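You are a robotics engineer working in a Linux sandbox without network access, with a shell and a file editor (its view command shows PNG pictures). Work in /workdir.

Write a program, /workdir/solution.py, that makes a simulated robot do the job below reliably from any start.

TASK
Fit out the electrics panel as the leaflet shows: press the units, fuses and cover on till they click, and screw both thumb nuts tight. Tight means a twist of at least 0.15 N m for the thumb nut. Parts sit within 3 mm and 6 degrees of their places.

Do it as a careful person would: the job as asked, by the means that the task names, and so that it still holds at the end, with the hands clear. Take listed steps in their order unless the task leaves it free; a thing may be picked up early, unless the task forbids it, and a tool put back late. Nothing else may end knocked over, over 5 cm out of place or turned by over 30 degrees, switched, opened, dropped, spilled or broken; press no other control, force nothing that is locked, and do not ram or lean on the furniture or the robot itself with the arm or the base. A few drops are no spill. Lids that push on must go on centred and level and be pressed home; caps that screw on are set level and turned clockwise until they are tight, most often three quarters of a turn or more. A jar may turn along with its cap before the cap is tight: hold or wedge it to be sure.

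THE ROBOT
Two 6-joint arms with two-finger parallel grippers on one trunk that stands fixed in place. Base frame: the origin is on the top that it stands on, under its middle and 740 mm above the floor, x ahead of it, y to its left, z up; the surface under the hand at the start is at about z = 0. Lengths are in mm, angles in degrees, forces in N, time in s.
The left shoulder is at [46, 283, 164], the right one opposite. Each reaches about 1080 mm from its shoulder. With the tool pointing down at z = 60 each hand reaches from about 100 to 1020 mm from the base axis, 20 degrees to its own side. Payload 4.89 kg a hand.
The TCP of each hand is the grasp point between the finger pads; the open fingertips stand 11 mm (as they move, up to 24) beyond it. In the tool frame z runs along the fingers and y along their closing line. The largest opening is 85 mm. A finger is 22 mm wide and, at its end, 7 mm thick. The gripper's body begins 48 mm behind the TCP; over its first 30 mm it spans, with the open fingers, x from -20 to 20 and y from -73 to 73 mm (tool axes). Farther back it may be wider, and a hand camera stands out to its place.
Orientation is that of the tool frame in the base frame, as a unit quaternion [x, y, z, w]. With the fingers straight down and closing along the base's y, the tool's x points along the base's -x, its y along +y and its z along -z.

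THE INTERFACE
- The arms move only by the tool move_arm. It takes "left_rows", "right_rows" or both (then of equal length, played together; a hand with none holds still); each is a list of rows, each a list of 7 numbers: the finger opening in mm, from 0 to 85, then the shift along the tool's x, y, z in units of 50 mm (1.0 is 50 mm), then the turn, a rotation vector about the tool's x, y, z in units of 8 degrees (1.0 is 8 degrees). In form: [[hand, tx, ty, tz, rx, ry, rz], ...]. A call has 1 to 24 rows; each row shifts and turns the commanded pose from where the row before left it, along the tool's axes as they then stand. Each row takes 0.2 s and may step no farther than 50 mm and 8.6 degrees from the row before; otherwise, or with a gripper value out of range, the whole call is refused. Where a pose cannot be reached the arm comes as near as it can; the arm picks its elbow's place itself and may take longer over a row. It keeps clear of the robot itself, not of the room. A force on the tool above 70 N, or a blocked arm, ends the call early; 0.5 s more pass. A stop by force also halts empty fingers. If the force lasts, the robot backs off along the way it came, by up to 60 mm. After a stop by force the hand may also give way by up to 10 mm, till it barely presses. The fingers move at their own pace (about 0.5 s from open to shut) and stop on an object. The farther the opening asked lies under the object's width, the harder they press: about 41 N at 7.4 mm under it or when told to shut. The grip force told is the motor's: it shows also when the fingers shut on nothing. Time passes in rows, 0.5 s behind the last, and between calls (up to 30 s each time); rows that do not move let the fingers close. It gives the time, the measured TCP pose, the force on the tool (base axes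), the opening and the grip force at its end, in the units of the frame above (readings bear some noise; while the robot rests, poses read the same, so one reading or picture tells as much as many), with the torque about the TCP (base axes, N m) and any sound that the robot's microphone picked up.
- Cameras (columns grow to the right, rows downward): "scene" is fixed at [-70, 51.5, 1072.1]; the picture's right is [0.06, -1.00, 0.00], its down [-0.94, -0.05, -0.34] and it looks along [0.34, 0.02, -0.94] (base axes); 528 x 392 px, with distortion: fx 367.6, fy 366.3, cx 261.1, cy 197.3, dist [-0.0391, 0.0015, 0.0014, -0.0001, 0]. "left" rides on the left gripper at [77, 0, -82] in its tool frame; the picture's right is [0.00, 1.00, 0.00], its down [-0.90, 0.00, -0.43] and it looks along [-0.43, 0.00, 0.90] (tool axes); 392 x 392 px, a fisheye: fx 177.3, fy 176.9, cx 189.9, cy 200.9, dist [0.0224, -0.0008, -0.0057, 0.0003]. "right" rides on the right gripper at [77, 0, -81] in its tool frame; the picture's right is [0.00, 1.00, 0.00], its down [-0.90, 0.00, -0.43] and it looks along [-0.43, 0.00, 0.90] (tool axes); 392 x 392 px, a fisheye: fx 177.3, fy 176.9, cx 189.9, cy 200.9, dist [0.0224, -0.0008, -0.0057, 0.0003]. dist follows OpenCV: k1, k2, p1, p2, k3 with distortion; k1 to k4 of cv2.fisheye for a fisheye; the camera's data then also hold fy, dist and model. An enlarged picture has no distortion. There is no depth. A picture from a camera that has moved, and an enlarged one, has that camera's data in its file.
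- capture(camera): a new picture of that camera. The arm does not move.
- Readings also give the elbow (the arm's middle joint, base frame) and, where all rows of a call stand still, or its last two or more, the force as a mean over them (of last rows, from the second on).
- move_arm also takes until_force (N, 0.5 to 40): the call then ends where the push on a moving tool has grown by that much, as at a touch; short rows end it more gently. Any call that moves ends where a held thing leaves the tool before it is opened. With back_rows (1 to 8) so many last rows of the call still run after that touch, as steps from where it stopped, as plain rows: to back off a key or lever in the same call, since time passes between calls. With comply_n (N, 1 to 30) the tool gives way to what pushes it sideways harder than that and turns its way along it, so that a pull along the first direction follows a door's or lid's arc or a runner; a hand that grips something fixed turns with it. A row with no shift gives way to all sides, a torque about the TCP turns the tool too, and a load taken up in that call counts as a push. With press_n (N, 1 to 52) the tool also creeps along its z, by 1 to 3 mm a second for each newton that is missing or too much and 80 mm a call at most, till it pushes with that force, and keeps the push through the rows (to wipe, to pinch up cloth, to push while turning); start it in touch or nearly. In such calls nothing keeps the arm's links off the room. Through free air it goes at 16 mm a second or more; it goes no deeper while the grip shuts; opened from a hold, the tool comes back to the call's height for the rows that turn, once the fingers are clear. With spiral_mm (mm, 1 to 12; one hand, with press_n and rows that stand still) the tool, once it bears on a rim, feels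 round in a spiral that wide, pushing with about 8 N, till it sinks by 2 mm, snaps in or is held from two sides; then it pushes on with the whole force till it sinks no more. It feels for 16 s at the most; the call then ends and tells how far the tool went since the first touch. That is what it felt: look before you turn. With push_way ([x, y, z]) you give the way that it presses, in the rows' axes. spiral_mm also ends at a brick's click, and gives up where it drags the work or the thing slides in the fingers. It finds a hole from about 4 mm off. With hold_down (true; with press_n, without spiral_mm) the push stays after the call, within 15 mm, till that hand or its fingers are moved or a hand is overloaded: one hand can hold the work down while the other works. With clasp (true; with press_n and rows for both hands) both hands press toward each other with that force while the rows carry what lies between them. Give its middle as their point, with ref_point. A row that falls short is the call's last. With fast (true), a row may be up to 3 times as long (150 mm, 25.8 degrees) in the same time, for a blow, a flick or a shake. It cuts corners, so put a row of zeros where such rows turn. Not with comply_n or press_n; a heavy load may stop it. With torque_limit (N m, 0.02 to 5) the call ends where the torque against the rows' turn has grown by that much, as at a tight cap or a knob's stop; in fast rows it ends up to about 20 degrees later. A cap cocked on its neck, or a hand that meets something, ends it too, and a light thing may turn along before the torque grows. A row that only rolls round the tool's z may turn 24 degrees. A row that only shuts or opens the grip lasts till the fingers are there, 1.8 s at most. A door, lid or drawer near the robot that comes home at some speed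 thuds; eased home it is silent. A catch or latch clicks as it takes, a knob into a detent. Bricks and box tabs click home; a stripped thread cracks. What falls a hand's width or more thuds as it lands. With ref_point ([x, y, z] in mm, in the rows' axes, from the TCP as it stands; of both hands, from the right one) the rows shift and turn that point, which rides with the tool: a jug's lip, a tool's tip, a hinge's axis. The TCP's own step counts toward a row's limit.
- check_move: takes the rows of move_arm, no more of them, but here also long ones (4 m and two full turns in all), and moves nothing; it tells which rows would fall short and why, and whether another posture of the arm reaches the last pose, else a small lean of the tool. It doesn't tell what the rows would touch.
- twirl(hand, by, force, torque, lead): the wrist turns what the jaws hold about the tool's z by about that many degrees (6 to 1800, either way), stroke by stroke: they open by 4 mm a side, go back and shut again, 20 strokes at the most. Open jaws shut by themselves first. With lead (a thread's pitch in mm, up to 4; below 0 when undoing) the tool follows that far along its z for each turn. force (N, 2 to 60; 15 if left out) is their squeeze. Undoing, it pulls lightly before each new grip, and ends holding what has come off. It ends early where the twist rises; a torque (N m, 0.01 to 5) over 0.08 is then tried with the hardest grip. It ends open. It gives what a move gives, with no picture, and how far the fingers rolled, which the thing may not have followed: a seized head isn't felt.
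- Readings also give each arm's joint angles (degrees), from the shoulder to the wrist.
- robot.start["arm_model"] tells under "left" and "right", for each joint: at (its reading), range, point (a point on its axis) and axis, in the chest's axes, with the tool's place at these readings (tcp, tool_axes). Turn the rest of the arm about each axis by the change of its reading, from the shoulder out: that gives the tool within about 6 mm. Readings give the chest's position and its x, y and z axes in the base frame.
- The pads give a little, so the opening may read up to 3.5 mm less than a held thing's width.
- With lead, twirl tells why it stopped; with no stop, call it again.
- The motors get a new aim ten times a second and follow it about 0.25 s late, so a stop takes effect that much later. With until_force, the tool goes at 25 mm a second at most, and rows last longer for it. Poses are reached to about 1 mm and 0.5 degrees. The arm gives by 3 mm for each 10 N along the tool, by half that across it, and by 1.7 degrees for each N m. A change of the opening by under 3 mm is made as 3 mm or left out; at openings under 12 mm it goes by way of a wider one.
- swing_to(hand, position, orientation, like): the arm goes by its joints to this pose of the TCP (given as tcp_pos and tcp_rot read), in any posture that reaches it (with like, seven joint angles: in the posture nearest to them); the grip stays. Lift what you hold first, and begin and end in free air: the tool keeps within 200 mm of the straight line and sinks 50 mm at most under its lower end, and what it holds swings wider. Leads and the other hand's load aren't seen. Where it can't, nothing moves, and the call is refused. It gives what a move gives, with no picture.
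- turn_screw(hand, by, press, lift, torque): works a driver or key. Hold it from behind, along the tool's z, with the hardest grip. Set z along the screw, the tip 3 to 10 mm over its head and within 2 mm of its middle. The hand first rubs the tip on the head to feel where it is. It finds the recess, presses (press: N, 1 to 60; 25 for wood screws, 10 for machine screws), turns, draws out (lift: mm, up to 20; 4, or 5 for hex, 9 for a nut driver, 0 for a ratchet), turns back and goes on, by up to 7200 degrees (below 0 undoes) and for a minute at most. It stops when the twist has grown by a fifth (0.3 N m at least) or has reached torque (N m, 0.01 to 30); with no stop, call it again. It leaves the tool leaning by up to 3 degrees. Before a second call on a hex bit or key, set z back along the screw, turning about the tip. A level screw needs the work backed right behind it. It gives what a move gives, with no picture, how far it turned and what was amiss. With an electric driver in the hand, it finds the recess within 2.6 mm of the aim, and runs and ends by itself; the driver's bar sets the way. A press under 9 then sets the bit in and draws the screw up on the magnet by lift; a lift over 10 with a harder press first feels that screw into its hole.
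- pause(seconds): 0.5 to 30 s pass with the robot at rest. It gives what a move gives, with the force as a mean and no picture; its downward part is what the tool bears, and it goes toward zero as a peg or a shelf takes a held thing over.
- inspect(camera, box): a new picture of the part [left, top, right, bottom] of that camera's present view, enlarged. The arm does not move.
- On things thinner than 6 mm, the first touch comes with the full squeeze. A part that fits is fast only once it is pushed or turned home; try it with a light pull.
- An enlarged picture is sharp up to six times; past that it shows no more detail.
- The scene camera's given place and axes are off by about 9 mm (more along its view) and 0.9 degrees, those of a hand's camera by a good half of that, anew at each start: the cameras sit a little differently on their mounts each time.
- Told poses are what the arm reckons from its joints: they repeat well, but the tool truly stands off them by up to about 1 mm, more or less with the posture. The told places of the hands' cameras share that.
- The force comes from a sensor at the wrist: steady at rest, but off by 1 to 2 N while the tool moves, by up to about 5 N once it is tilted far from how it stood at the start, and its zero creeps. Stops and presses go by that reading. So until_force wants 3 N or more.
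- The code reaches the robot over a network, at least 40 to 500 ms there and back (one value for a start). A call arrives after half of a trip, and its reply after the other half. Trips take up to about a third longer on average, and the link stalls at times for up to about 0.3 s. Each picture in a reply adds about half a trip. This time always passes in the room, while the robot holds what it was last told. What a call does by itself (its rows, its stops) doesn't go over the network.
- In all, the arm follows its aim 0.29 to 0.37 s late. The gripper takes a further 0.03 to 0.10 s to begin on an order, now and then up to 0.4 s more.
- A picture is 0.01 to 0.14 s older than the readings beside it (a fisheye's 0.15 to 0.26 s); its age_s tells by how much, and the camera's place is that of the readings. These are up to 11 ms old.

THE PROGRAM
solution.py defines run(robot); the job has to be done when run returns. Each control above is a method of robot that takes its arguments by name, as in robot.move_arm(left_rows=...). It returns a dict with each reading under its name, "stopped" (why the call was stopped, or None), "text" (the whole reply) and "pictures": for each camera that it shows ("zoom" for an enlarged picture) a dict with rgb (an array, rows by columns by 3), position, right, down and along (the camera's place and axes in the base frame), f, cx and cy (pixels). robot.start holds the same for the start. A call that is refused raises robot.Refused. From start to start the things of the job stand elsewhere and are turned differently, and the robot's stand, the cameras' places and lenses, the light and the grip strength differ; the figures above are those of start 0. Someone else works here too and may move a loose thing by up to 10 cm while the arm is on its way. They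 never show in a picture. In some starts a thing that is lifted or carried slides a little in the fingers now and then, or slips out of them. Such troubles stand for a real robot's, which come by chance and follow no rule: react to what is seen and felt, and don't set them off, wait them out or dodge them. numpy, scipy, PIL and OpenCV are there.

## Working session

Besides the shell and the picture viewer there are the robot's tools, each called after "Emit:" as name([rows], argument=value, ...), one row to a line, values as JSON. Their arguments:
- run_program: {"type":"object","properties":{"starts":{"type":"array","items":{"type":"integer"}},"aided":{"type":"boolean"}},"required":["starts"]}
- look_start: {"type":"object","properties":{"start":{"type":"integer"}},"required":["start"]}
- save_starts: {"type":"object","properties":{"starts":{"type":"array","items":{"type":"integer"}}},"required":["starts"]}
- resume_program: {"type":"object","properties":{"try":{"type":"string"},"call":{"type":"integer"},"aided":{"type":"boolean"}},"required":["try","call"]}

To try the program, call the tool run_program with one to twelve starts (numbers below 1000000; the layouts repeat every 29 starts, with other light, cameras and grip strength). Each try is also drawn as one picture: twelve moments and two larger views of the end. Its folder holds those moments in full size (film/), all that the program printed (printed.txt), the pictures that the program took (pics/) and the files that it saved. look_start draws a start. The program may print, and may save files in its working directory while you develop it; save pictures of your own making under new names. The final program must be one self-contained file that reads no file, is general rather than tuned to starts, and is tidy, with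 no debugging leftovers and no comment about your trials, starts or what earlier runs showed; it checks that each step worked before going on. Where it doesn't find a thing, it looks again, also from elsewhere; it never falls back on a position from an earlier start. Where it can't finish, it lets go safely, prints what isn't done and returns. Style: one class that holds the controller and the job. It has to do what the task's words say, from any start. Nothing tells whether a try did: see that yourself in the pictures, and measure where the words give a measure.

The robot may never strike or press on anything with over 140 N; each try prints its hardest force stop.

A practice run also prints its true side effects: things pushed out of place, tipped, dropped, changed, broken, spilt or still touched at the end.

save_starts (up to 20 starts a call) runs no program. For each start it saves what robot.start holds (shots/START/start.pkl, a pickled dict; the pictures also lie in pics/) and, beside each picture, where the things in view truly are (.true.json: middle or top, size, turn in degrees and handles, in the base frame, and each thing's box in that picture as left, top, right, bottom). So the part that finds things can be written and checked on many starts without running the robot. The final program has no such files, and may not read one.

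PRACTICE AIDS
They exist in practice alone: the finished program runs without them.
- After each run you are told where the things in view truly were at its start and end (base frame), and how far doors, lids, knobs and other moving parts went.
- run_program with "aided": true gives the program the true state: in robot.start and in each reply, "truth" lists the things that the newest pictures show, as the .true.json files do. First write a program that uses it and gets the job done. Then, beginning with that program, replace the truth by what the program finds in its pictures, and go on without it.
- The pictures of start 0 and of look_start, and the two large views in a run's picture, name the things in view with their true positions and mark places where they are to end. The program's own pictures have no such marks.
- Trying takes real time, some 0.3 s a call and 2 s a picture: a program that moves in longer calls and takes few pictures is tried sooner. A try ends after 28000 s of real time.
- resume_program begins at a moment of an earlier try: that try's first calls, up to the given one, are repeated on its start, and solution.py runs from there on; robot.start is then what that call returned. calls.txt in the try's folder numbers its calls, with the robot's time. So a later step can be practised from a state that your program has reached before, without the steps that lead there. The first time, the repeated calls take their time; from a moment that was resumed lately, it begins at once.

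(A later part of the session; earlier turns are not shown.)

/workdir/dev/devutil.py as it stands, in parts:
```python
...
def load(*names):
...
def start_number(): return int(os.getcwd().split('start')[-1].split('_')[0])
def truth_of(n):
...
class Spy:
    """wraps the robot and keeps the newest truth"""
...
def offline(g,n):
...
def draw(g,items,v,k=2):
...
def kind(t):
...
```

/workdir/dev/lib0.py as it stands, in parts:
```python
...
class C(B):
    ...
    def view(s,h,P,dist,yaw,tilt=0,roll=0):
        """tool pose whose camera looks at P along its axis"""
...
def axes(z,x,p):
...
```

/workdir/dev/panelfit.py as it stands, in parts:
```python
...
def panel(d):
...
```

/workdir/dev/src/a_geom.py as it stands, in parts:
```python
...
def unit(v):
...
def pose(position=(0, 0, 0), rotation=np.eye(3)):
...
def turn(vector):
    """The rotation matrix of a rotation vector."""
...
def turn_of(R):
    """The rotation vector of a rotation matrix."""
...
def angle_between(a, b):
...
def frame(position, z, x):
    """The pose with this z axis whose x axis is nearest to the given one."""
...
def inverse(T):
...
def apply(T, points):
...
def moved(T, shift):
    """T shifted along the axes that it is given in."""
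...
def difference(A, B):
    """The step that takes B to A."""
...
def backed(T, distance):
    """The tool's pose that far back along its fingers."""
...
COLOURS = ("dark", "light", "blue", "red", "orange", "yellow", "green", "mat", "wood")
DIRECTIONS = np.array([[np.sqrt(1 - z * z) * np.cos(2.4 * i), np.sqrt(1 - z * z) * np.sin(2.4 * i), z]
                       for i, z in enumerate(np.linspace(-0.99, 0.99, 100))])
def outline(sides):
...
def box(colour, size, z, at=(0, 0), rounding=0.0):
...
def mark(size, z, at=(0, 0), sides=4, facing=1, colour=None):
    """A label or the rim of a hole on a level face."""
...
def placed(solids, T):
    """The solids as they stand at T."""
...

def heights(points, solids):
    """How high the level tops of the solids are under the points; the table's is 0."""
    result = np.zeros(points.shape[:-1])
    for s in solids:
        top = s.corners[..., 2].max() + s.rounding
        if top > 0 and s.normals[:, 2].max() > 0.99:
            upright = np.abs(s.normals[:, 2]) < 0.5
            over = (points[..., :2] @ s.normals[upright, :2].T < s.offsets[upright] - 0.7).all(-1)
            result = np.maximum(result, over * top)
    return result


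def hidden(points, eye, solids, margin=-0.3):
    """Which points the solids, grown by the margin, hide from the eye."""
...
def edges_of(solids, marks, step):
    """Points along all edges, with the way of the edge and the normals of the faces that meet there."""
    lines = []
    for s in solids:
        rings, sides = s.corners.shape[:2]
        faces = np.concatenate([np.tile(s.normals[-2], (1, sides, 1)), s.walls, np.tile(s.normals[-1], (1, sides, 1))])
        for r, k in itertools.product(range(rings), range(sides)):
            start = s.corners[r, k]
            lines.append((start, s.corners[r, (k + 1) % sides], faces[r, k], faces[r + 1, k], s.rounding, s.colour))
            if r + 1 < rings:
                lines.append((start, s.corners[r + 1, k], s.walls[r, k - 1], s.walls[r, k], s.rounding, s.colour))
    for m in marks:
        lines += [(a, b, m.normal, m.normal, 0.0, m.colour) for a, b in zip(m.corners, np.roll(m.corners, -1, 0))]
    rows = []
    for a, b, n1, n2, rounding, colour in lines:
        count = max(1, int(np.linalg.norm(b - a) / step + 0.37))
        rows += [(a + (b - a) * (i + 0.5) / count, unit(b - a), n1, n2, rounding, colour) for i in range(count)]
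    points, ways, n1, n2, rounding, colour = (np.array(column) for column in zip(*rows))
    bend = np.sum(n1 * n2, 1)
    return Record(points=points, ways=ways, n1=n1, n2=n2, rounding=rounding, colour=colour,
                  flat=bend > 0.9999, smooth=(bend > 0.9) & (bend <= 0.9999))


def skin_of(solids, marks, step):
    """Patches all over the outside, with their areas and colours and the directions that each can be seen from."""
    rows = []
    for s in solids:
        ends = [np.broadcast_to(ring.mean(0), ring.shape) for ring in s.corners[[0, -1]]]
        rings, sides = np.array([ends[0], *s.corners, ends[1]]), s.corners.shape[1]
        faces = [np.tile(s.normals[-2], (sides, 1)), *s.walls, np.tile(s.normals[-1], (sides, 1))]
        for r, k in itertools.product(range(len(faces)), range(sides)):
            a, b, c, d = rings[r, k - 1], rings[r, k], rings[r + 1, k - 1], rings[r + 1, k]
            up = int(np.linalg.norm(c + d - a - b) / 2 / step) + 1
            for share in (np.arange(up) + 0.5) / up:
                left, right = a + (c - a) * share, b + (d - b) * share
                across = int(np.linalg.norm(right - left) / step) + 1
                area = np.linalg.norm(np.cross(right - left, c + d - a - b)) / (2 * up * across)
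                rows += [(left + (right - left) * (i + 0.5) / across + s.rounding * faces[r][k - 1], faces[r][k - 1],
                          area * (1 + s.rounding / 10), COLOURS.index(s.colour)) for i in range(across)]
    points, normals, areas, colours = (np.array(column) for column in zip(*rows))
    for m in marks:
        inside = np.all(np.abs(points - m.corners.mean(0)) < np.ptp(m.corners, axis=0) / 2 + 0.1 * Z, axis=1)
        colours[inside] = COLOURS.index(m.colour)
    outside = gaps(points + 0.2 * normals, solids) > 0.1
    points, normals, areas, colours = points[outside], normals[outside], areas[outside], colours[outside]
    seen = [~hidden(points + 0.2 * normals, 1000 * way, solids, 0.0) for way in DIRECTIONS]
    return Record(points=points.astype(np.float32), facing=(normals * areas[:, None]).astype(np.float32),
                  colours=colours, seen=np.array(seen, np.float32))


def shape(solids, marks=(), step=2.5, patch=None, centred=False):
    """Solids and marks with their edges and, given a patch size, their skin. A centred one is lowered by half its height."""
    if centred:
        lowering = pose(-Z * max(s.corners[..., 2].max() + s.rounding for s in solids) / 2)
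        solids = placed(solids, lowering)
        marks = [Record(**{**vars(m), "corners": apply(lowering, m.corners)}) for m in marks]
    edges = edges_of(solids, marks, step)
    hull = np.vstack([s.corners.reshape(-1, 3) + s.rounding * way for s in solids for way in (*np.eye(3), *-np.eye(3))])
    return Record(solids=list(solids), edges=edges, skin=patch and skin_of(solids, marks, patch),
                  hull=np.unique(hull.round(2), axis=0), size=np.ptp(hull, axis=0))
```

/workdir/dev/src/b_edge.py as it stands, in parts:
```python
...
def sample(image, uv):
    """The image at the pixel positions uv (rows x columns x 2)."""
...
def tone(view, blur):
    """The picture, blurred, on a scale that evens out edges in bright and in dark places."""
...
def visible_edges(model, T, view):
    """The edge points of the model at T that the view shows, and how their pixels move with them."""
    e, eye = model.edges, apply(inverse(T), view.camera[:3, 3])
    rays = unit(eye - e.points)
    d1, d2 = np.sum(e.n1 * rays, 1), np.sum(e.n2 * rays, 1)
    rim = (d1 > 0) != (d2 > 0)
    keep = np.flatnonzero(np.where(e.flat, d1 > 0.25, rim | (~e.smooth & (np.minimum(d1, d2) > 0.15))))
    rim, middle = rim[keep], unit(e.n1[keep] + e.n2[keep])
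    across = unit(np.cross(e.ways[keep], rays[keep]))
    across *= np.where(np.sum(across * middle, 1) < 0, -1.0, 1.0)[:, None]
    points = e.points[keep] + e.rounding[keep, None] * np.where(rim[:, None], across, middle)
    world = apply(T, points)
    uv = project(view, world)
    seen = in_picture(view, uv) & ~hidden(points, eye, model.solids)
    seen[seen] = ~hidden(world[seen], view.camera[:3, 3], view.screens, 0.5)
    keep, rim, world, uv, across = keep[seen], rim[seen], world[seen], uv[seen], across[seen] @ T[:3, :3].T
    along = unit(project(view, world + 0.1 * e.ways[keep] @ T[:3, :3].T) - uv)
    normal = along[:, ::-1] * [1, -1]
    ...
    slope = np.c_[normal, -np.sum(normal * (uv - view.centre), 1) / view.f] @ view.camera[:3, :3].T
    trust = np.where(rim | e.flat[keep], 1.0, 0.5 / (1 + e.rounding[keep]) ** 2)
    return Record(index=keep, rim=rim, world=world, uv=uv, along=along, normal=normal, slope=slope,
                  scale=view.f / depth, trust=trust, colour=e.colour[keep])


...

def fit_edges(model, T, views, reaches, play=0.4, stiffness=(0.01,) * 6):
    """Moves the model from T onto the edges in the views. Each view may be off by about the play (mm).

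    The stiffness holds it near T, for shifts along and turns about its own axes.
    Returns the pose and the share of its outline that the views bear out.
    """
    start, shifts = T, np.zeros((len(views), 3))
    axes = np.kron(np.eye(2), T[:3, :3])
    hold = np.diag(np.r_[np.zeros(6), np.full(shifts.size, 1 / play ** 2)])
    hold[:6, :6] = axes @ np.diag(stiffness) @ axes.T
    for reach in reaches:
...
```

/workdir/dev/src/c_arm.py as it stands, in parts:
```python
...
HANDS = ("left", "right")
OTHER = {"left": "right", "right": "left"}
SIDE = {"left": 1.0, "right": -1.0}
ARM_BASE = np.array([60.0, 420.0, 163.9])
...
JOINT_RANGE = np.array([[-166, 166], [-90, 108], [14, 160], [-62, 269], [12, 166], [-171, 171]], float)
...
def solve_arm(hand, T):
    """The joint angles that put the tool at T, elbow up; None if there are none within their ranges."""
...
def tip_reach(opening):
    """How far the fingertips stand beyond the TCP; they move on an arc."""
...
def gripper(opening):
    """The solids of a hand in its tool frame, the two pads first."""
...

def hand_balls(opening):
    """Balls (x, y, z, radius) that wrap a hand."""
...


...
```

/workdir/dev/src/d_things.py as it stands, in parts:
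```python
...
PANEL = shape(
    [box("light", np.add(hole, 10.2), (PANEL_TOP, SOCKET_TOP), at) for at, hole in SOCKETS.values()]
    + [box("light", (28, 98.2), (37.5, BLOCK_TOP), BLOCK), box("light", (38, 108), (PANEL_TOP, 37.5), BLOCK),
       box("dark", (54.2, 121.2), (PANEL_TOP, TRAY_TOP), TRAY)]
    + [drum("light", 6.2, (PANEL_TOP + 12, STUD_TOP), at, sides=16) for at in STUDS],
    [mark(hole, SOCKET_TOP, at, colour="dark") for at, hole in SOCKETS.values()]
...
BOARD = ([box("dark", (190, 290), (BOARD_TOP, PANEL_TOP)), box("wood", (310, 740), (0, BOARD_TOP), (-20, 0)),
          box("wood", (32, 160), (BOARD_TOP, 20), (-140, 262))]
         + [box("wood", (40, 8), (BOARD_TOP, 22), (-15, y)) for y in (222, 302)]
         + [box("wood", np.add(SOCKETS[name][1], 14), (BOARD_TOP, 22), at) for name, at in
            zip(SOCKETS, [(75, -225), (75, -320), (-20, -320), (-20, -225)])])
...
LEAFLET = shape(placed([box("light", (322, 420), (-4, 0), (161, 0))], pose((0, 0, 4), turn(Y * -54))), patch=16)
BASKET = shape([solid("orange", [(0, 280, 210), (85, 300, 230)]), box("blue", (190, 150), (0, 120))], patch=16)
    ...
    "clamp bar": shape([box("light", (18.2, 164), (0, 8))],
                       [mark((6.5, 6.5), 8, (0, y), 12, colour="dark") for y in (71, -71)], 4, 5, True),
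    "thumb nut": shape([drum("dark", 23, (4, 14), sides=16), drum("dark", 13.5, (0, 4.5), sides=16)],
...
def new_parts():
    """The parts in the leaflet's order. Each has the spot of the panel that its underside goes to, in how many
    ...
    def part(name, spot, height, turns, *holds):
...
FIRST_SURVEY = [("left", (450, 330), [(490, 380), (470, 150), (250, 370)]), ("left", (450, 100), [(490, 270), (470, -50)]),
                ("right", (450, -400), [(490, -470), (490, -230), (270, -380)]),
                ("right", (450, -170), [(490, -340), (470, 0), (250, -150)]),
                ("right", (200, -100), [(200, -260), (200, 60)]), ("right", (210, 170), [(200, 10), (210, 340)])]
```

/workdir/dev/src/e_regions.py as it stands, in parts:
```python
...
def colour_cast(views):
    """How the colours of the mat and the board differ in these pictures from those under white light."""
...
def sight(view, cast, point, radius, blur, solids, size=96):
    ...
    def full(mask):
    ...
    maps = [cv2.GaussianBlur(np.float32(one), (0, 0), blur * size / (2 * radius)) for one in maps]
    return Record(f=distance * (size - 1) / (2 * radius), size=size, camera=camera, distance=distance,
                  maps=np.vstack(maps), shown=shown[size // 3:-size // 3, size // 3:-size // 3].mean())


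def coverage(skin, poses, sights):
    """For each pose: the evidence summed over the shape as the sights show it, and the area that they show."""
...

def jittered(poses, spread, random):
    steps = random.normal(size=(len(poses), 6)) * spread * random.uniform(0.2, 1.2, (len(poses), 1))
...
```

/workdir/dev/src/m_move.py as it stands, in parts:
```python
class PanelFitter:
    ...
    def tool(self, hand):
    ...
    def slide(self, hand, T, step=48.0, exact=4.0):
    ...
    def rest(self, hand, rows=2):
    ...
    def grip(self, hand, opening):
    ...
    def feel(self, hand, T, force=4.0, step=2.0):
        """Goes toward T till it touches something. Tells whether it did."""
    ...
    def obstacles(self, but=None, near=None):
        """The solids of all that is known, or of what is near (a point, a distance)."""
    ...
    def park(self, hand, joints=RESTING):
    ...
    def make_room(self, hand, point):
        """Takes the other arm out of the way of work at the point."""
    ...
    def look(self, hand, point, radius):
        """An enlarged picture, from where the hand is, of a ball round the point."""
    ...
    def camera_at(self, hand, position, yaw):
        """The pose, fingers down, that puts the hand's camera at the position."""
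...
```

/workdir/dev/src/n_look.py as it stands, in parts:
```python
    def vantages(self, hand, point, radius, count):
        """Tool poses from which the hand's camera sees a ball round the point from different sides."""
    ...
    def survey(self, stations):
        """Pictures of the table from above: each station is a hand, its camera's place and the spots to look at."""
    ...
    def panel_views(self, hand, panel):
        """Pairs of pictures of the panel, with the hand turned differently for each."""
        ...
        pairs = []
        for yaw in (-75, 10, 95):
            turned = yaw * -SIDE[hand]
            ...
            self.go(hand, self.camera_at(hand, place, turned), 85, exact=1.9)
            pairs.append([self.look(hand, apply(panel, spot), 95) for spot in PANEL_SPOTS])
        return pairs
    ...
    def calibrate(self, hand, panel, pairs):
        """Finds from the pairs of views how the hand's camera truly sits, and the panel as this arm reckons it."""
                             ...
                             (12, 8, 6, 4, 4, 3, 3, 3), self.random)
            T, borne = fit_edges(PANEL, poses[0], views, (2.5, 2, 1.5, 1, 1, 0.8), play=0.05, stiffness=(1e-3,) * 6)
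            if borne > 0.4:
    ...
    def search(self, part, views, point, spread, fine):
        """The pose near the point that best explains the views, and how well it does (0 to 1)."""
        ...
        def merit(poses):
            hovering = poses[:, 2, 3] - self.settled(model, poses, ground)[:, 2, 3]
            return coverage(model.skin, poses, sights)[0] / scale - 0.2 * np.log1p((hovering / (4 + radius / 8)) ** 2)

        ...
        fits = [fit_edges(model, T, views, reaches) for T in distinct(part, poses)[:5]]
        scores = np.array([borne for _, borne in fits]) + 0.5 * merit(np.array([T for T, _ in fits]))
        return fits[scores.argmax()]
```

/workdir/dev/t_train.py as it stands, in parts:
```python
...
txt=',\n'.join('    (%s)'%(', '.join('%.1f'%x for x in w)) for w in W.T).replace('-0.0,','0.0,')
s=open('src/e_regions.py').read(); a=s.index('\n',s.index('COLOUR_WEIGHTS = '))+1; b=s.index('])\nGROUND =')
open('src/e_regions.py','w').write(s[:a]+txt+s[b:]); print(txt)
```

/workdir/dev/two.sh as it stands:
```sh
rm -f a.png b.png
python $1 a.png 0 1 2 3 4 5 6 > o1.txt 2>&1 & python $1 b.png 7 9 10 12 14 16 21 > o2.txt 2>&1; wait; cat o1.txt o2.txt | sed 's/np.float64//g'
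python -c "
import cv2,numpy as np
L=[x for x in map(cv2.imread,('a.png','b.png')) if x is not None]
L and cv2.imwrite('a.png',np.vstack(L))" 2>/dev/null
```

View /workdir/dev/a.png

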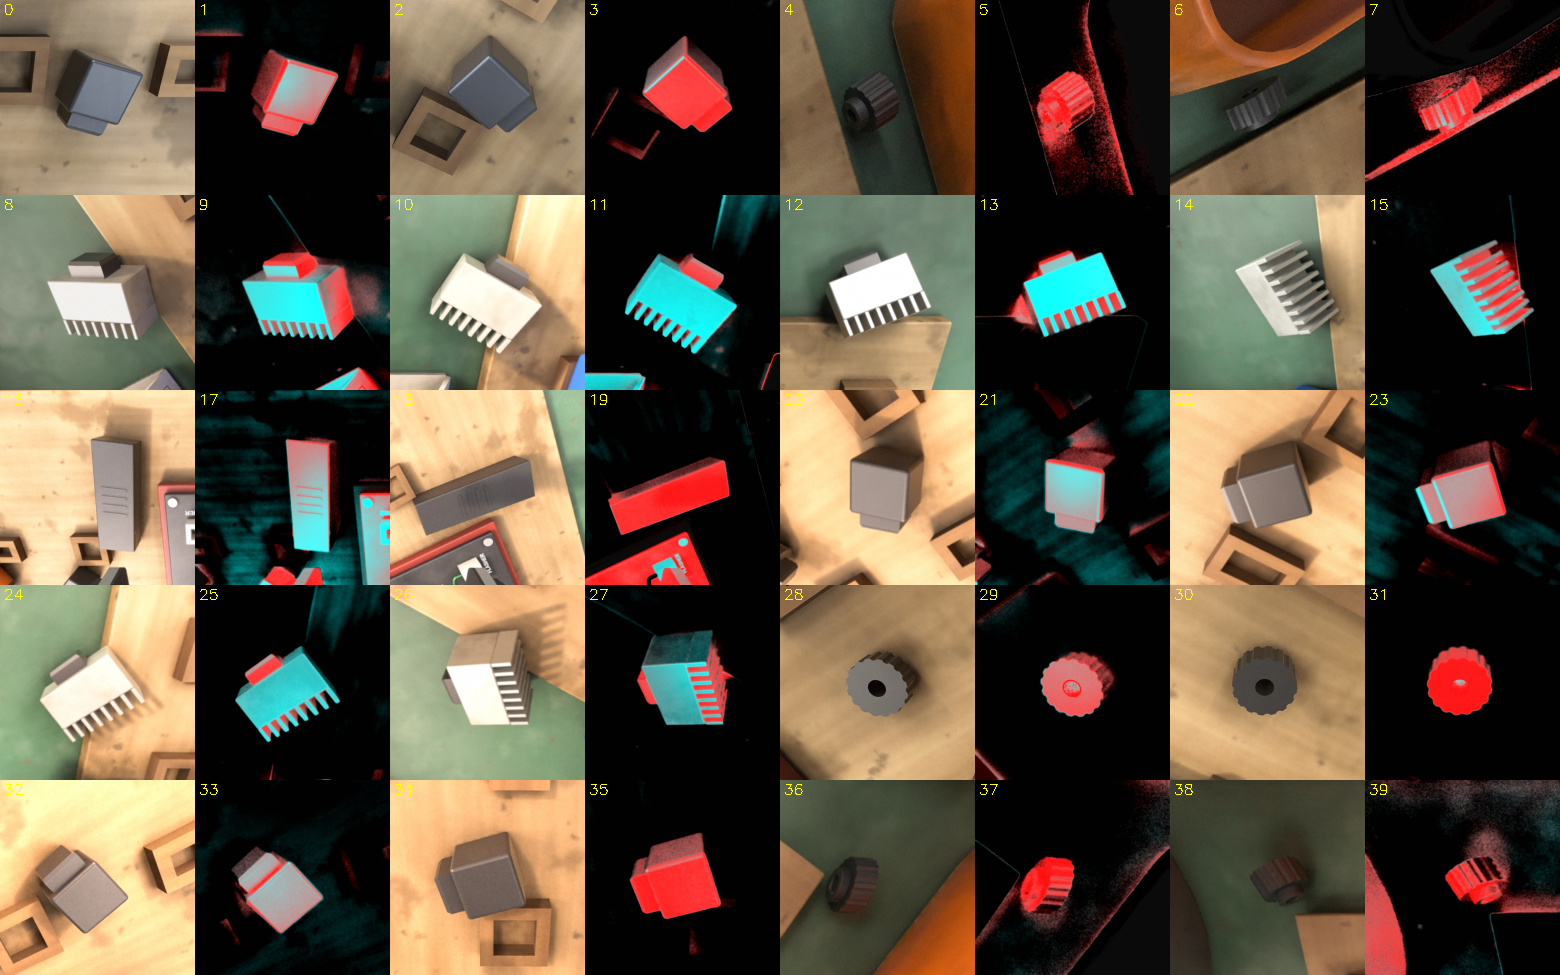

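```bash
cd /workdir/dev; python - <<'E'
s=open('src/a_geom.py').read()
s=s.replace("rows += [(a + (b - a) * (i + 0.5) / count, unit(b - a), n1, n2, rounding, colour) for i in range(count)]","rows += [(a + (b - a) * (i + 0.5) / count, (b - a) / count, n1, n2, rounding) for i in range(count)]")
s=s.replace("for a, b, n1, n2, rounding, colour in lines:","for a, b, n1, n2, rounding in lines:").replace(", s.rounding, s.colour))",", s.rounding))").replace("m.normal, 0.0, m.colour) for","m.normal, 0.0) for")
s=s.replace("    points, ways, n1, n2, rounding, colour = (np","    points, pieces, n1, n2, rounding = (np")
s=s.replace("Record(points=points, ways=ways, n1=n1, n2=n2, rounding=rounding, colour=colour,","Record(points=points, ways=unit(pieces), lengths=np.linalg.norm(pieces, axis=1), n1=n1, n2=n2, rounding=rounding,")
s=s.replace('''def skin_of(''','''def edge_trust(edges, rays):
    """How much each edge counts when seen along the rays (0 if it does not show), and whether it is an outline."""
    d1, d2 = np.sum(edges.n1 * rays, -1), np.sum(edges.n2 * rays, -1)
    rim = (d1 > 0) != (d2 > 0)
    crease = (~edges.smooth & (np.minimum(d1, d2) > 0.15)) * 0.5 / (1 + edges.rounding) ** 2
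    return np.where(edges.flat, d1 > 0.25, np.maximum(rim, crease)), rim


def sketch_of(solids, marks, step):
    """Edge points with the length that each stands for, seen from each of the DIRECTIONS."""
    e = edges_of(solids, marks, step)
    points = e.points + e.rounding[:, None] * unit(e.n1 + e.n2)
    lengths = np.array([edge_trust(e, way)[0] * ~hidden(points, 1000 * way, solids) * np.linalg.norm(np.cross(e.ways, way), axis=1)
                        for way in DIRECTIONS]) * e.lengths
    used = lengths.any(0)
    return Record(points=np.float32(points[used]), ways=np.float32(e.ways[used]), lengths=np.float32(lengths[:, used]),
                  usual=lengths.sum(1).mean())


def skin_of(''')
s=s.replace("skin=patch and skin_of(solids, marks, patch),","skin=patch and skin_of(solids, marks, patch),\n                  sketch=patch and sketch_of(solids, marks, patch),")
open('src/a_geom.py','w').write(s)
s=open('src/b_edge.py').read()
a=s.index("    d1, d2 = np.sum(e.n1"); b=s.index("    rim, middle = rim[keep]")
s=s[:a]+"    trust, rim = edge_trust(e, rays)\n    keep = np.flatnonzero(trust)\n"+s[b:]
s=s.replace("    trust = np.where(rim | e.flat[keep], 1.0, 0.5 / (1 + e.rounding[keep]) ** 2)\n","").replace("trust=trust, colour=e.colour[keep])","trust=trust[keep])")
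open('src/b_edge.py','w').write(s)
s=open('src/e_regions.py').read()
s=s.replace('''    return Record(f=distance * (size - 1) / (2 * radius), size=size, camera=camera, distance=distance,
                  maps=np.vstack(maps),''','''    shades = sample(tone(view, max(0.8, 0.7 * radius / size * view.f / distance)), uv)
    du, dv = (cv2.Sobel(shades, cv2.CV_32F, *order) / 8 for order in ((1, 0), (0, 1)))
    streaks = np.dstack([np.sum(dv * dv - du * du, 2), -2 * np.sum(du * dv, 2)])
    streaks *= (shown / (np.sum(du * du + dv * dv, 2) + 0.07 ** 2))[..., None]
    sigma = blur * size / (2 * radius)
    return Record(f=distance * (size - 1) / (2 * radius), size=size, camera=camera, distance=distance,
                  streaks=cv2.GaussianBlur(streaks, (0, 0), sigma) * np.hypot(sigma, 1), maps=np.vstack(maps),''')
a=s.index("def coverage"); b=s.index("def jittered")
s=s[:a]+'''def seen_in(s, poses, points):
    """The poses in the sight's frame, the direction toward its eye in theirs, and the points' pixels and nearness."""
    A = np.float32(inverse(s.camera) @ poses)
    v = A[:, :3, :3] @ points.T + A[:, :3, 3:]
    toward = unit(-np.einsum("mij,mi->mj", A[:, :3, :3], v.mean(2))).astype(np.float32)
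    near = 1 / np.maximum(v[:, 2], 1)
    u, w = ((v[:, i] * near * np.float32(s.f) + np.float32(s.size - 1) / 2).clip(0, s.size - 1) for i in (0, 1))
    return A, toward, u, w, near


def coverage(skin, poses, sights):
    """For each pose: the evidence summed over the shape as the sights show it, and the area that they show."""
    total = np.zeros((len(poses), 2))
    for s in sights:
        _, toward, u, w, near = seen_in(s, poses, skin.points)
        areas = np.maximum(toward @ skin.facing.T, 0) * skin.seen[(toward @ DIRECTIONS.T).argmax(1)] * near ** 2
        found = cv2.remap(s.maps, u, w + np.float32(skin.colours * s.size), cv2.INTER_LINEAR)
        total += (areas[:, None] @ found)[:, 0] * s.distance ** 2
    return total.T


def likeness(sketch, poses, sights):
    """For each pose: how well the streaks in the sights run along the shape's edges (1 at best)."""
    total = np.zeros(len(poses))
    for s in sights:
        A, toward, u, w, _ = seen_in(s, poses, sketch.points)
        du, dw = np.moveaxis(A[:, :2, :3] @ sketch.ways.T, 1, 0)
        found = cv2.remap(s.streaks, u, w, cv2.INTER_LINEAR)
        along = (found[..., 0] * (du * du - dw * dw) + found[..., 1] * 2 * du * dw) / (du * du + dw * dw + 1e-6)
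        lengths = sketch.lengths[(toward @ DIRECTIONS.T).argmax(1)]
        total += np.sum(lengths * along.clip(-0.3, 1), 1) / (0.7 * lengths.sum(1) + 0.3 * sketch.usual)
    return total / len(sights)


'''+s[b:]
open('src/e_regions.py','w').write(s)
s=open('src/n_look.py').read()
s=s.replace("return coverage(model.skin, poses, sights)[0] / scale - 0.2 *","return coverage(model.skin, poses, sights)[0] / scale + EW * likeness(model.sketch, poses, sights) - 0.2 *").replace("+ 0.5 * merit(","+ 0.3 * merit(")
open('src/n_look.py','w').write(s)
s=open('src/d_things.py').read()
s=s.replace('[mark((6.5, 6.5), 8, (0, y), 12, colour="dark") for y in (71, -71)]','[mark((6.5, 6.5), z, (0, y), 12, way, "dark") for y in (71, -71) for z, way in ((8, 1), (0, -1))]')
s+="EW=1.5\n"
open('src/d_things.py','w').write(s)
s=open('t_search.py').read()
s=s.replace("    if e>3","    a=(a+90)%180-90 if p.name=='clamp bar' else a\n        if e>3")
open('t_search.py','w').write(s)
E
bash two.sh t_search.py
```

```text
3 thumb nut 0.25 1.4 -51 90
{'battery': ((0.7), (0.73)), 'clamp bar': ((0.83), (0.86)), 'thumb nut': ((0.54), (0.63)), 'green fuse': ((0.65), (0.72)), 'blue fuse': ((0.7), (0.75)), 'red fuse': ((0.71), (0.75)), 'yellow fuse': ((0.73), (0.75)), 'relay': ((0.67), (0.72)), 'cover': ((0.73), (0.8)), 'ignition unit': ((0.66), (0.8)), 'regulator': ((0.72), (0.78)), 'flasher': ((0.72), (0.8))} 0.5921560119180118
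{'battery': ((0.7), (0.74)), 'clamp bar': ((0.78), (0.85)), 'blue fuse': ((0.71), (0.72)), 'yellow fuse': ((0.73), (0.75)), 'thumb nut': ((0.49), (0.65)), 'red fuse': ((0.71), (0.76)), 'green fuse': ((0.65), (0.71)), 'cover': ((0.7), (0.79)), 'relay': ((0.62), (0.74)), 'ignition unit': ((0.72), (0.76)), 'flasher': ((0.71), (0.79)), 'regulator': ((0.72), (0.77))} 0.6204174036508078
```

```bash
cd /workdir/dev; python - <<'E'
s=open('src/a_geom.py').read()
s=s.replace('''def heights(''','''def separation(solids, poses, others):
    """For each pose of the solids: how far they are at least from the others."""
    def beyond(faces, T, bodies):
        normals, corners = np.vstack([s.normals for s in faces]), [s.corners.reshape(-1, 3) for s in bodies]
        rise = np.float32(normals @ T[:, :3]) @ np.float32(np.c_[np.vstack(corners), np.ones(sum(map(len, corners)))].T)
        rise = np.minimum.reduceat(rise, np.cumsum([0] + [len(c) for c in corners[:-1]]), axis=2)
        rise -= np.concatenate([s.offsets for s in faces])[:, None] + [s.rounding for s in bodies]
        return np.maximum.reduceat(rise, np.cumsum([0] + [len(s.offsets) for s in faces[:-1]]), axis=1)

    if not others or not len(poses):
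        return np.full(len(poses), np.inf)
    return np.concatenate([np.maximum(beyond(others, T, solids), beyond(solids, np.linalg.inv(T), others).swapaxes(1, 2)).min((1, 2))
                           for T in np.array_split(poses, len(poses) // 300 + 1)])


def heights(''')
open('src/a_geom.py','w').write(s)
s=open('src/b_edge.py').read()
s=s.replace("play=0.4, stiffness=(0.01,) * 6):","play=0.4, slack=(10,) * 6, axes=np.eye(3)):").replace("The stiffness holds it near T, for shifts along and turns about its own axes.","The slack tells how far T may be off, in shifts along and turns about the axes.")
s=s.replace("axes = np.kron(np.eye(2), T[:3, :3])","axes = np.kron(np.eye(2), axes)").replace("np.diag(stiffness)","np.diag(1 / np.square(slack))")
open('src/b_edge.py','w').write(s)
s=open('src/n_look.py').read()
s=s.replace("stiffness=(1e-3,) * 6","slack=(30,) * 6").replace("EW *","1.5 *")
a=s.index("        for yaw in (-75, 10, 95)"); b=s.index("            pairs.append")
s=s[:a]+'''        for yaw, aside in ((-75, 80), (-20, -80), (40, 80), (95, -80)):
            turned = yaw * -SIDE[hand]
            place = apply(panel, (-10, aside * SIDE[hand], 300)) + turn(Z * turned) @ X * -45
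            self.go(hand, self.camera_at(hand, place, turned), 85, exact=1.9)
'''+s[b:]
open('src/n_look.py','w').write(s)
s=open('src/d_things.py').read()
s=s.replace("EW=1.5\n","")
open('src/d_things.py','w').write(s)
s=open('src/c_arm.py').read()
s=s.replace('''def hand_balls(''','''def fingers(opening, width=None):
    """The pads and their carriers; given a width, the pads fill the room that they sweep in shutting to it."""
    solids = gripper(opening)
    if width is not None:
        span, tip = (opening - width) / 2 + 7.4, tip_reach(width)
        solids[:2] = [box("light", (22, span), (tip - 37.5, tip), (0, s * (width + span) / 2)) for s in (1, -1)]
    return solids


def hand_balls(''')
open('src/c_arm.py','w').write(s)
E
cat > src/f_grasp.py <<'E'


# ----------------------------------------------------------------------------
# Ways to hold a part. A grasp is the tool's pose in the part's frame.
# ----------------------------------------------------------------------------

HALF_TURN = pose(rotation=turn(Z * 180))
FINGER_ENDS = [0, 1, 2, 6]  # which of the gripper's solids are the pads and their carriers


def face_of(part, hold):
    """A grid over the face that a pad may press on, in the plane through the part's middle."""
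    up = hold.low + (np.arange(16) + 0.5) / 16 * (hold.high - hold.low) - part.shape.size[2] / 2
    across = ((np.arange(21) + 0.5) / 21 - 0.5) * (hold.breadth or 8)
    return up[:, None, None] * Z + across[:, None] * np.cross(Z, hold.axis)


def firmness(part, hold, tools):
    """How well these grasps hold: more for a large patch under the pads, less for one beside the part's middle."""
    inside = np.einsum("nij,abj->nabi", np.linalg.inv(tools)[:, :3], np.insert(face_of(part, hold), 3, 1, axis=2))
    aside = inside[..., 0]
    under = (np.abs(aside) < 11) & (inside[..., 2] < tip_reach(hold.width))
    if not hold.breadth:
        under &= under.all(2, keepdims=True)
    area = under.mean((1, 2)) * (hold.high - hold.low) * (hold.breadth or 8)
    lever = np.sum(aside * under, (1, 2)) / (under.sum((1, 2)) + 1e-9) + np.einsum("ni,ni->n", tools[:, :3, 0], tools[:, :3, 3])
    return np.where(area > 14, 0.5 * np.log(area.clip(1, 400) / 400) - np.abs(lever) / 25, -np.inf)


def grasps_of(part, hold, way, centred=False):
    """Grasps by a pair of faces with the fingers along the way, at all depths and places that hold."""
    R = frame((0, 0, 0), way, np.cross(hold.axis, way))[:3, :3]
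    aside, _, along = (face_of(part, hold).reshape(-1, 3) @ R).T
    bites = [bite for bite in np.geomspace(3, 28, 14) if bite < np.ptp(along) + 6]
    places = [0] if centred else aside.mean() + np.linspace(-1, 1, 15) * min(np.ptp(aside) / 2 + 8, 35)
    tools = np.array([pose(R @ (s, 0, along.min() + bite - tip_reach(hold.width)), R) for bite in bites for s in places])
    worth = firmness(part, hold, tools)
    return Record(hold=hold, tools=tools[worth > -np.inf], worth=worth[worth > -np.inf])


def top_grasps(part):
    """The grasps from above by which a part can be fitted."""
    holds = part.holds if len(part.holds) < 3 else part.holds[::2]
    return [grasps_of(part, hold, -Z, centred=True) for hold in holds]


def room_beside(hold, tools, other):
    """The gaps between fingers that hold a part at each of the tools and those that come for it by the other grasps."""
    mine = [gripper(hold.width)[i] for i in FINGER_ENDS]
    theirs = [fingers(other.hold.width + 10, other.hold.width)[i] for i in FINGER_ENDS]
    poses = np.linalg.inv(tools)[:, None] @ other.tools
    crossing = angle_between(poses[..., :3, 2], Z) < 55
    return np.where(crossing, -np.inf, separation(theirs, poses.reshape(-1, 4, 4), mine).reshape(crossing.shape))


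def handover_worth(gap):
    return np.where(gap > 0.6, 0.35 * np.log(gap.clip(0.1, 4) / 4), -np.inf)


def onward_worth(part, hold, tools):
    """How well the other hand could take the part from above out of each of these grasps."""
    return np.max([(other.worth + handover_worth(room_beside(hold, tools, other))).max(1) for other in top_grasps(part)], 0)
E
cat > src/o_hold.py <<'E'

    # ------------------------------------------------------------------------
    # Taking parts
    # ------------------------------------------------------------------------

    def examine(self, part):
        """Looks at a part from close by and from several sides, to find just how it lies."""
        point = part.pose[:3, 3]
        for hand in self.hands_for(point):
            self.make_room(hand, point)
            views = []
            for T in self.vantages(hand, point, part.radius, 3):
                self.go(hand, T, 85, exact=1.9)
                views.append(self.look(hand, point, 1.15 * part.radius + 16))
            for _ in range(2 * (len(views) > 1)):
                T, borne = self.search(part, views, point, 6, fine=True)
                if borne > 0.45:
                    part.pose = T
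                    return hand
        raise RuntimeError("it was not made out from close by")

    def hands_for(self, point):
        """Both hands, first the one that is better placed to work at the point."""
        reaches = {hand: np.linalg.norm(point[:2] - ARM_BASE[:2] * [1, SIDE[hand]]) for hand in HANDS}
        return sorted(HANDS, key=lambda hand: reaches[hand] + 1000 * (reaches[hand] < 270))

    def arm_worth(self, hand, poses, solids, other=None):
        """How well the arm takes the tool to all these poses: less near joint ends and near things."""
        joints = [solve_arm(hand, T) for T in poses]
        if any(q is None for q in joints) or np.ptp(joints, axis=0).max() > 70:
            return -np.inf
        room = self.room(hand, joints, solids, other, bare=True).min()
        spare = np.minimum(joints - JOINT_RANGE[:, 0], JOINT_RANGE[:, 1] - joints).min()
        return -np.inf if room < 8 or spare < 3 else min(room, 30) / 30 + min(spare, 25) / 50 - 1.5

    def seatings(self, part, hand, hold, grasp):
        """The tool poses, with their worth and the best first, at which a part held like this sits in its place."""
        lean, seat = angle_between(grasp[:3, 2], -Z), self.panel[hand] @ part.seat
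        over = np.linalg.norm((grasp[:3, 3] + grasp[:3, 2] * (tip_reach(hold.width) - 5))[:2])
        if lean > (6 if part.name == "thumb nut" else 20) or over > (2.5 if part.name == "thumb nut" else 9):
            return []
        solids = self.obstacles(but=part, near=(seat[:3, 3], 400))
        tools = np.array([seat @ turned @ grasp for turned in part.turns])
        clear = separation(fingers(hold.width + 8, hold.width), tools, solids)
        options = [(self.arm_worth(hand, [T, moved(T, 60 * Z)], solids) + min(gap, 3) / 4 - lean / 20, T)
                   for T, gap in zip(tools, clear) if gap > 0.8]
        return sorted([option for option in options if option[0] > -np.inf], key=lambda option: -option[0])

    def plan_pick(self, part, hands):
        """Yields ways to pick the part up, the best first."""
        centre, down = part.pose[:3, 3], -part.pose[2, :3]
        around = self.obstacles(but=part, near=(centre, 160))
        floors = [s for s in around if s.colour in ("mat", "wood") and np.ptp(s.corners[..., 0]) > 200]
        others = [s for s in around if not any(s is floor for floor in floors)]
        options = []
        for hold in part.holds:
            if abs(hold.axis @ down) > (0.7 if hold.breadth else 0.3):
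                continue
            steepest = unit(down - hold.axis * (hold.axis @ down))
            square = max([*np.eye(3)[2:], -Z, np.cross(Z, hold.axis), np.cross(hold.axis, Z)], key=lambda way: way @ down)
            leans = [turn(hold.axis * angle) @ steepest for angle in (0, 12, -12, 25, -25)]
            for way in [square] + [way for way in leans if angle_between(way, square) > 7]:
                if angle_between(way, down) > 50:
                    continue
                g = grasps_of(part, hold, way, centred=angle_between(way, -Z) < 1 and not hold.breadth)
                worth = g.worth - angle_between(way, down) / 60 - min(angle_between(way, square), 30) / 40
                tools, rooms = part.pose @ g.tools, np.array([7.0, 4.5, 3.0])
                rooms = rooms[hold.width + 2 * rooms <= 85]
                above = separation(gripper(hold.width), tools, floors)
                keep = np.flatnonzero(above > 0.4)
                keep = keep[np.argsort(-worth[keep])[:70]]
                if not len(keep):
                    continue
                gaps_ = np.array([np.minimum(separation(fingers(hold.width + 2 * room, hold.width), tools[keep], others) + 0.5,
                                             separation(gripper(hold.width + 2 * room), g.tools[keep], part.shape.solids))
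                                  for room in rooms])
                worth = worth[keep] + np.where(gaps_.max(0) > 1.5, 0.6 * np.log(gaps_.max(0).clip(1, 6) / 6), -np.inf)
                onward = np.maximum(onward_worth(part, hold, g.tools[keep]), -3) - 1
                for direct, total in ((True, worth), (False, worth + onward)):
                    if direct and angle_between(way, -Z) > 20:
                        continue
                    for i in np.argsort(-total)[:4]:
                        if total[i] > -np.inf:
                            options += [Record(worth=total[i] - 0.3 * rank, hand=hand, hold=hold, grasp=g.tools[keep[i]] @ flip,
                                               opening=hold.width + 2 * rooms[gaps_[:, i].argmax()], above=above[keep[i]], direct=direct)
                                        for rank, hand in enumerate(hands) for flip in (np.eye(4), HALF_TURN)]
        solids, checked = self.obstacles(but=part), []
        for option in sorted(options, key=lambda option: -option.worth):
            while checked and max(c.worth for c in checked) > option.worth:
                checked.sort(key=lambda c: c.worth)
                yield checked.pop()
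            T = part.pose @ option.grasp
            option.worth += self.arm_worth(option.hand, [T, backed(T, 50), moved(T, 60 * Z)], solids)
            if option.worth > -np.inf and separation(gripper(option.opening)[-3:], T[None], around)[0] > 6:
                if not option.direct or self.seatings(part, option.hand, option.hold, option.grasp):
                    checked.append(option)
        yield from sorted(checked, key=lambda c: -c.worth)

    def in_reach(self, hand, T):
        """Asks the robot whether its own guard lets the tool go straight on to T."""
        step = inverse(self.aim[hand]) @ T
        row = np.r_[self.jaws[hand], step[:3, 3] / 50, turn_of(step) / 8].tolist()
        return "fall short" not in self.robot.check_move(**{hand + "_rows": [row]})["text"]

    def pick(self, part):
        seen_by = self.examine(part)
        for plan in itertools.islice(self.plan_pick(part, [seen_by, OTHER[seen_by]]), 6):
            hand, T = plan.hand, part.pose @ plan.grasp
            rise = 22 + tip_reach(plan.hold.width) - apply(inverse(plan.grasp), part.shape.hull)[:, 2].min()
            self.make_room(hand, T[:3, 3])
            try:
                self.go(hand, backed(T, rise), plan.opening, exact=1.9)
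            except RuntimeError:
                continue
            if self.in_reach(hand, T):
                break
        else:
            raise RuntimeError("no way was found to grasp it")
        view = self.look(hand, part.pose[:3, 3], 1.1 * part.radius + 10)
        view.screens += [s for s in self.obstacles(but=part, near=(T[:3, 3], 150)) if COLOURS.index(s.colour) not in GROUND]
        found, borne = fit_edges(part.shape, part.pose, [view], (2.5, 2, 1.5, 1, 0.8), 0.15, (2, 2, 0.1, 0.2, 0.2, 1))
        if borne < 0.35 or np.linalg.norm(difference(found, part.pose)[:3]) > 4:
            self.slide(hand, backed(self.aim[hand], 30))
            raise RuntimeError("it is no longer where it was")
        part.pose, T = found, found @ plan.grasp
        self.slide(hand, backed(T, rise - 18), exact=1.9)
        self.close_on(hand, part, plan.hold, T, plan.opening, 3.0 if plan.above < 2.5 else 0.0)
        self.slide(hand, moved(self.aim[hand], 12 * Z), step=6)
        self.slide(hand, moved(self.aim[hand], 45 * Z), step=20)
        self.measure_held(part)

    def close_on(self, hand, part, hold, T, opening, beyond):
        """Feels its way on to T, or a little beyond till it touches, and shuts the fingers on the part."""
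        start, advance = self.aim[hand], tip_reach(hold.width) - tip_reach(opening)
        touched = self.feel(hand, backed(T, 3), step=5)
        if not touched:
            touched = self.feel(hand, backed(T, -beyond - (beyond > 0) * advance), step=1)
        if touched:
            self.slide(hand, self.unloaded(hand, advance + 0.5))
        if (T[:3, 3] - self.tool(hand)[:3, 3]) @ T[:3, 2] > 3.5:
            self.slide(hand, start)
            raise RuntimeError("the fingers met something on the way")
        if not -4 < self.grip(hand, hold.width - 12) - hold.width < 1.5:
            self.grip(hand, opening)
            self.slide(hand, start)
            raise RuntimeError("the fingers did not shut on it")
        in_hand = inverse(self.tool(hand)) @ part.pose
        if part.hand:
            self.held[part.hand] = None
        part.hand, part.hold, part.in_hand, self.held[hand] = hand, hold, self.between_pads(hold, in_hand), part

    def unloaded(self, hand, gap):
        """Where the tool clears by the gap what it now presses on."""
        T = self.tool(hand)
        return backed(T, gap)

    def between_pads(self, hold, in_hand):
        """A part's pose in the tool frame once the pads have centred it and turned its faces to them."""
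        R = in_hand[:3, :3]
        axis = R @ hold.axis if hold.breadth else unit(Y - R[:, 2] * R[1, 2])
        swing = unit(np.cross(axis, Y * np.sign(axis[1]))) * angle_between(axis, Y * np.sign(axis[1]))
        return pose(in_hand[:3, 3] * [1, 0, 1], turn(swing) @ R)

    def measure_held(self, part):
        """Finds from the hand's own camera how the part sits between the pads."""
        hand = part.hand
        if not -4 < self.opening(hand) - part.hold.width < 1.5:
            raise RuntimeError("it has slipped out of the fingers")
        self.rest(hand)
        view = self.look(hand, (self.tool(hand) @ part.in_hand)[:3, 3], min(1.1 * part.radius + 8, 75))
        T, borne = fit_edges(part.shape, view.tool @ part.in_hand, [view], (2.5, 2, 1.5, 1, 0.8, 0.6), 0.05,
                             (1, 1, 1, 0.5, 2, 0.5), view.tool[:3, :3])
        self.note("held", part, view, T, borne)
        if borne > 0.35:
            part.in_hand = inverse(view.tool) @ T
        return view

    def plan_handover(self, part):
        """The other hand's grasp, and the part's pose at which both arms reach it well."""
        giver, taker, held_by = part.hand, OTHER[part.hand], inverse(part.in_hand)
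        options = []
        for g in top_grasps(part):
            worth = g.worth + handover_worth(room_beside(part.hold, held_by[None], g)[0])
            for i in np.argsort(-worth)[:3]:
                for grasp in (g.tools[i], g.tools[i] @ HALF_TURN):
                    if worth[i] > -np.inf and self.seatings(part, taker, g.hold, grasp):
                        options.append((worth[i], g.hold, grasp))
        for hold in part.holds[::len(part.holds) // 4 + 1] if not options else ():
            for way in (Z, np.cross(Z, hold.axis), np.cross(hold.axis, Z)):
                g = grasps_of(part, hold, way)
                worth = g.worth + handover_worth(room_beside(part.hold, held_by[None], g)[0]) + onward_worth(part, hold, g.tools)
                options += [(worth.max(), hold, g.tools[worth.argmax()] @ flip) for flip in (np.eye(4), HALF_TURN)]
        solids, best = self.obstacles(), (-np.inf,)
        for worth, hold, grasp in sorted(options, key=lambda option: -option[0])[:6]:
            if worth <= best[0] or separation(gripper(hold.width + 12), (part.in_hand @ grasp)[None], gripper(part.hold.width)[-4:])[0] < 10:
                continue
            ways = {giver: held_by[:3, 2], taker: grasp[:3, 2]}
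            across = unit(ways["right"] - ways["left"])
            for _ in range(120):
                down = ways["right"] + ways["left"] + self.random.normal(0, 0.35, 3)
                R = turn(self.random.normal(0, 14, 3)) @ frame((0, 0, 0), Y, -Z)[:3, :3] @ frame((0, 0, 0), across, down)[:3, :3].T
                P = pose(self.random.uniform((190, -130, 130), (380, 130, 290)), R)
                A, B = P @ held_by, P @ grasp
                total = worth + self.arm_worth(giver, [A, backed(A, 50)], solids) - P[2, 3] / 400
                if total > best[0]:
                    total += self.arm_worth(taker, [B, backed(B, 60)], solids, solve_arm(giver, A))
                    if total > best[0] and min(separation(gripper(60), np.array([A, B]), solids)) > 25:
                        best = (total, hold, grasp, P)
        if best[0] == -np.inf:
            raise RuntimeError("no way was found to hand it over")
        return best[1:]

    def hand_over(self, part):
        giver, taker = part.hand, OTHER[part.hand]
        hold, grasp, P = self.plan_handover(part)
        self.park(taker)
        self.go(giver, P @ inverse(part.in_hand), exact=1.9)
        self.measure_held(part)
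        part.pose, width = self.tool(giver) @ part.in_hand, part.hold.width
        opening, T = min(hold.width + 12, 85), part.pose @ grasp
        rise = 22 + tip_reach(hold.width) - apply(inverse(grasp), part.shape.hull)[:, 2].min()
        self.go(taker, backed(T, rise), opening, exact=1.9)
        view = self.look(taker, part.pose[:3, 3], 1.1 * part.radius + 14)
        view.screens += placed(gripper(self.opening(giver)), self.tool(giver))
        found, borne = fit_edges(part.shape, part.pose, [view], (3, 2.5, 2, 1.5, 1, 0.8), 0.1, (1, 1, 1, 0.3, 0.3, 0.3))
        self.note("taker", part, view, found, borne)
        if borne > 0.35:
            part.pose = found
        T = part.pose @ grasp
        self.slide(taker, backed(T, rise - 16), exact=1.9)
        self.close_on(taker, part, hold, T, opening, 2.5 if part.name.endswith("fuse") else 0.0)
        self.grip(giver, width + 14)
        self.slide(giver, backed(self.aim[giver], 50), step=20)
        self.measure_held(part)
E
cat > dev0.py <<'E'
import sys,re,traceback
sys.path.insert(0,'/workdir/dev')
from devutil import *
G=load(); globals().update(G)
np.set_printoptions(suppress=True,precision=1,linewidth=200)
class Dev(PanelFitter):
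    quiet=False; shots=0
    def say(s,*a): print(f"[{s.robot.calls} {s.reading['clock']:.0f}s]",*a,flush=True)
    def true(s,part,T):
        L=s.robot.truth; L=L['things'] if isinstance(L,dict) else L or []
        L=[t for t in L if kind(t)==part.name]
        if not L: return ''
        t=min(L,key=lambda t:np.linalg.norm(T[:3,3]-t['centre']))
        return f"err {T[:3,3]-t['centre']} tilt {angle_between(T[:3,2],Z):.1f}/{t['tilt']}"
    def snap(s,tag,items,view):
        s.shots+=1; cv2.imwrite(f'v{s.shots:03d}_{tag}.jpg',draw(G,items,view)[:,:,::-1])
    def note(s,tag,part,view,T,borne):
        was=view.tool@part.in_hand if part.hand==view.hand else part.pose; d=difference(T,was); R=view.tool[:3,:3]
        s.say(tag,part.name,view.hand,f'b{borne:.2f}',d[:3]@R,d[3:]@R,s.true(part,T),f'v{s.shots+1}'); s.snap(tag,[(part.shape,T)],view)
    def state(s):
        return dict(mount=s.mount,told_mount=s.told_mount,lens=s.lens,cast=s.cast,panel=s.panel,fixtures=s.fixtures,aim=s.aim,jaws=s.jaws,
            parts=[{k:v for k,v in vars(p).items() if k not in('shape','holds')} for p in s.parts])
    def save(s,tag=''):
        pickle.dump(s.state(),open(f'state{s.robot.calls}.pk','wb')); s.say('saved',tag)
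    def cheat(s):
        D=truth_of(start_number()); T={t['name']:t for t in D}
        views=s.survey(FIRST_SURVEY); s.cast={h:colour_cast([v for v in views if v.hand==h]) for h in HANDS}
        P=pose((*T['electrics panel']['centre'][:2],0)); L=T['electrics leaflet']; B=T['orange washing basket']
        s.fixtures.update(unseen=[],panel=placed(PANEL.solids+BOARD,P),leaf=placed(LEAFLET.solids,pose((L['centre'][0]-97,L['centre'][1],0),turn(Z*(L['yaw']+90)))),basket=placed(BASKET.solids,pose((*B['centre'][:2],0),turn(Z*(B['yaw']+90)))))
        left=list(D)
        for p in s.parts:
            t=[t for t in left if kind(t)==p.name]
            if t: left.remove(t[0]); p.pose=s.search(p,views,np.array(t[0]['centre']),3,False)[0]
        for h in('right','left'): s.calibrate(h,P,s.panel_views(h,P)); s.say(h,difference(s.panel[h],P).round(2).tolist())
def make(robot,state=None,calls=0):
    r=Spy(robot); r.calls=calls
    if state is None: return Dev(r)
    S=pickle.load(open(state,'rb')); j=Dev.__new__(Dev); j.robot=r; j.reading=robot.start; j.random=np.random.default_rng(0); j.parts=new_parts(); j.held={h:None for h in HANDS}
    for p,d in zip(j.parts,S.pop('parts')):
        vars(p).update({k:v for k,v in d.items() if k in('pose','hand','in_hand','fitted','hold')})
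        if p.hand: j.held[p.hand]=p
    vars(j).update(S); return j
E
cat > ../solution.py <<'E'
import sys; sys.path.insert(0,'/workdir/dev')
from dev0 import *
def run(robot):
    j=make(robot); j.cheat(); j.save('cal')
    p=j.parts[1]
    j.pick(p); j.save('picked'); j.hand_over(p); j.save('handed')
E
python - <<'E'
from devutil import *
G=load(); globals().update(G); np.set_printoptions(suppress=True,precision=1,linewidth=200)
D,j=offline(G,0); P=j.panel['right']; j.fixtures['panel']=placed(PANEL.solids+BOARD,P); j.held={h:None for h in HANDS}
for t,V in D['close']:
    p=[p for p in j.parts if p.name==kind(t) and p.pose is None][0]; p.pose=j.search(p,V,np.array(t['centre']),3,True)[0]
j.opening=lambda h:30
for p in j.parts:
    t0=time.time(); o=next(j.plan_pick(p,j.hands_for(p.pose[:3,3])),None); t1=time.time()
    if not o: print(p.name,None); continue
    s=f'{p.name} {t1-t0:.1f}s {o.hand} w{o.worth:.2f} {o.hold.width} open{o.opening} direct{o.direct} z{o.grasp[:3,2]} tip{apply(o.grasp,Z*tip_reach(o.hold.width))} above{o.above:.1f}'
    if not o.direct:
        p.hand,p.hold,p.in_hand=o.hand,o.hold,inverse(o.grasp); hold,g,Q=j.plan_handover(p); s+=f' -> {hold.width} z{g[:3,2]} tip{apply(g,Z*tip_reach(hold.width))} at{Q[:3,3]} {time.time()-t1:.1f}s'; p.hand=None
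    print(s); p.pose=P@p.seat
E
```

```text
ignition unit 1.3s right w-0.25 24 open38.0 directTrue z[ 0.  0. -1.] tip[0.  0.  5.6] above30.2
regulator 0.6s right w-1.44 46 open60.0 directFalse z[-1.  0.  0.] tip[-11.2   0.    1.1] above1.4 -> 26 z[ 0.  0. -1.] tip[0.  0.  0.6] at[302.9 126.3 147.8] 1.0s
flasher 13.1s right w-1.72 30 open44.0 directFalse z[0. 0. 1.] tip[-3.4 -5.8 16.5] above1.2 -> 30 z[-0. -0. -1.] tip[  0.    0.  -10.5] at[ 277.6 -128.4  200.1] 0.7s
relay 0.7s right w-1.53 28 open42.0 directFalse z[0. 1. 0.] tip[ 0.  12.2 -3.8] above1.7 -> 28 z[-0. -0. -1.] tip[ 0.   0.  -4.1] at[340.   30.7 149. ] 1.1s
red fuse 0.4s right w-3.70 19 open33.0 directFalse z[ 0. -1.  0.] tip[ 0.  -1.3 -8.3] above0.5 -> 6 z[-0. -0. -1.] tip[0. 0. 5.] at[ 341.7 -129.8  165.5] 1.0sTraceback (most recent call last):
  File "<stdin>", line 12, in <module>
  File "<sol>", line 1408, in plan_handover
    raise RuntimeError("no way was found to hand it over")
RuntimeError: no way was found to hand it over
```

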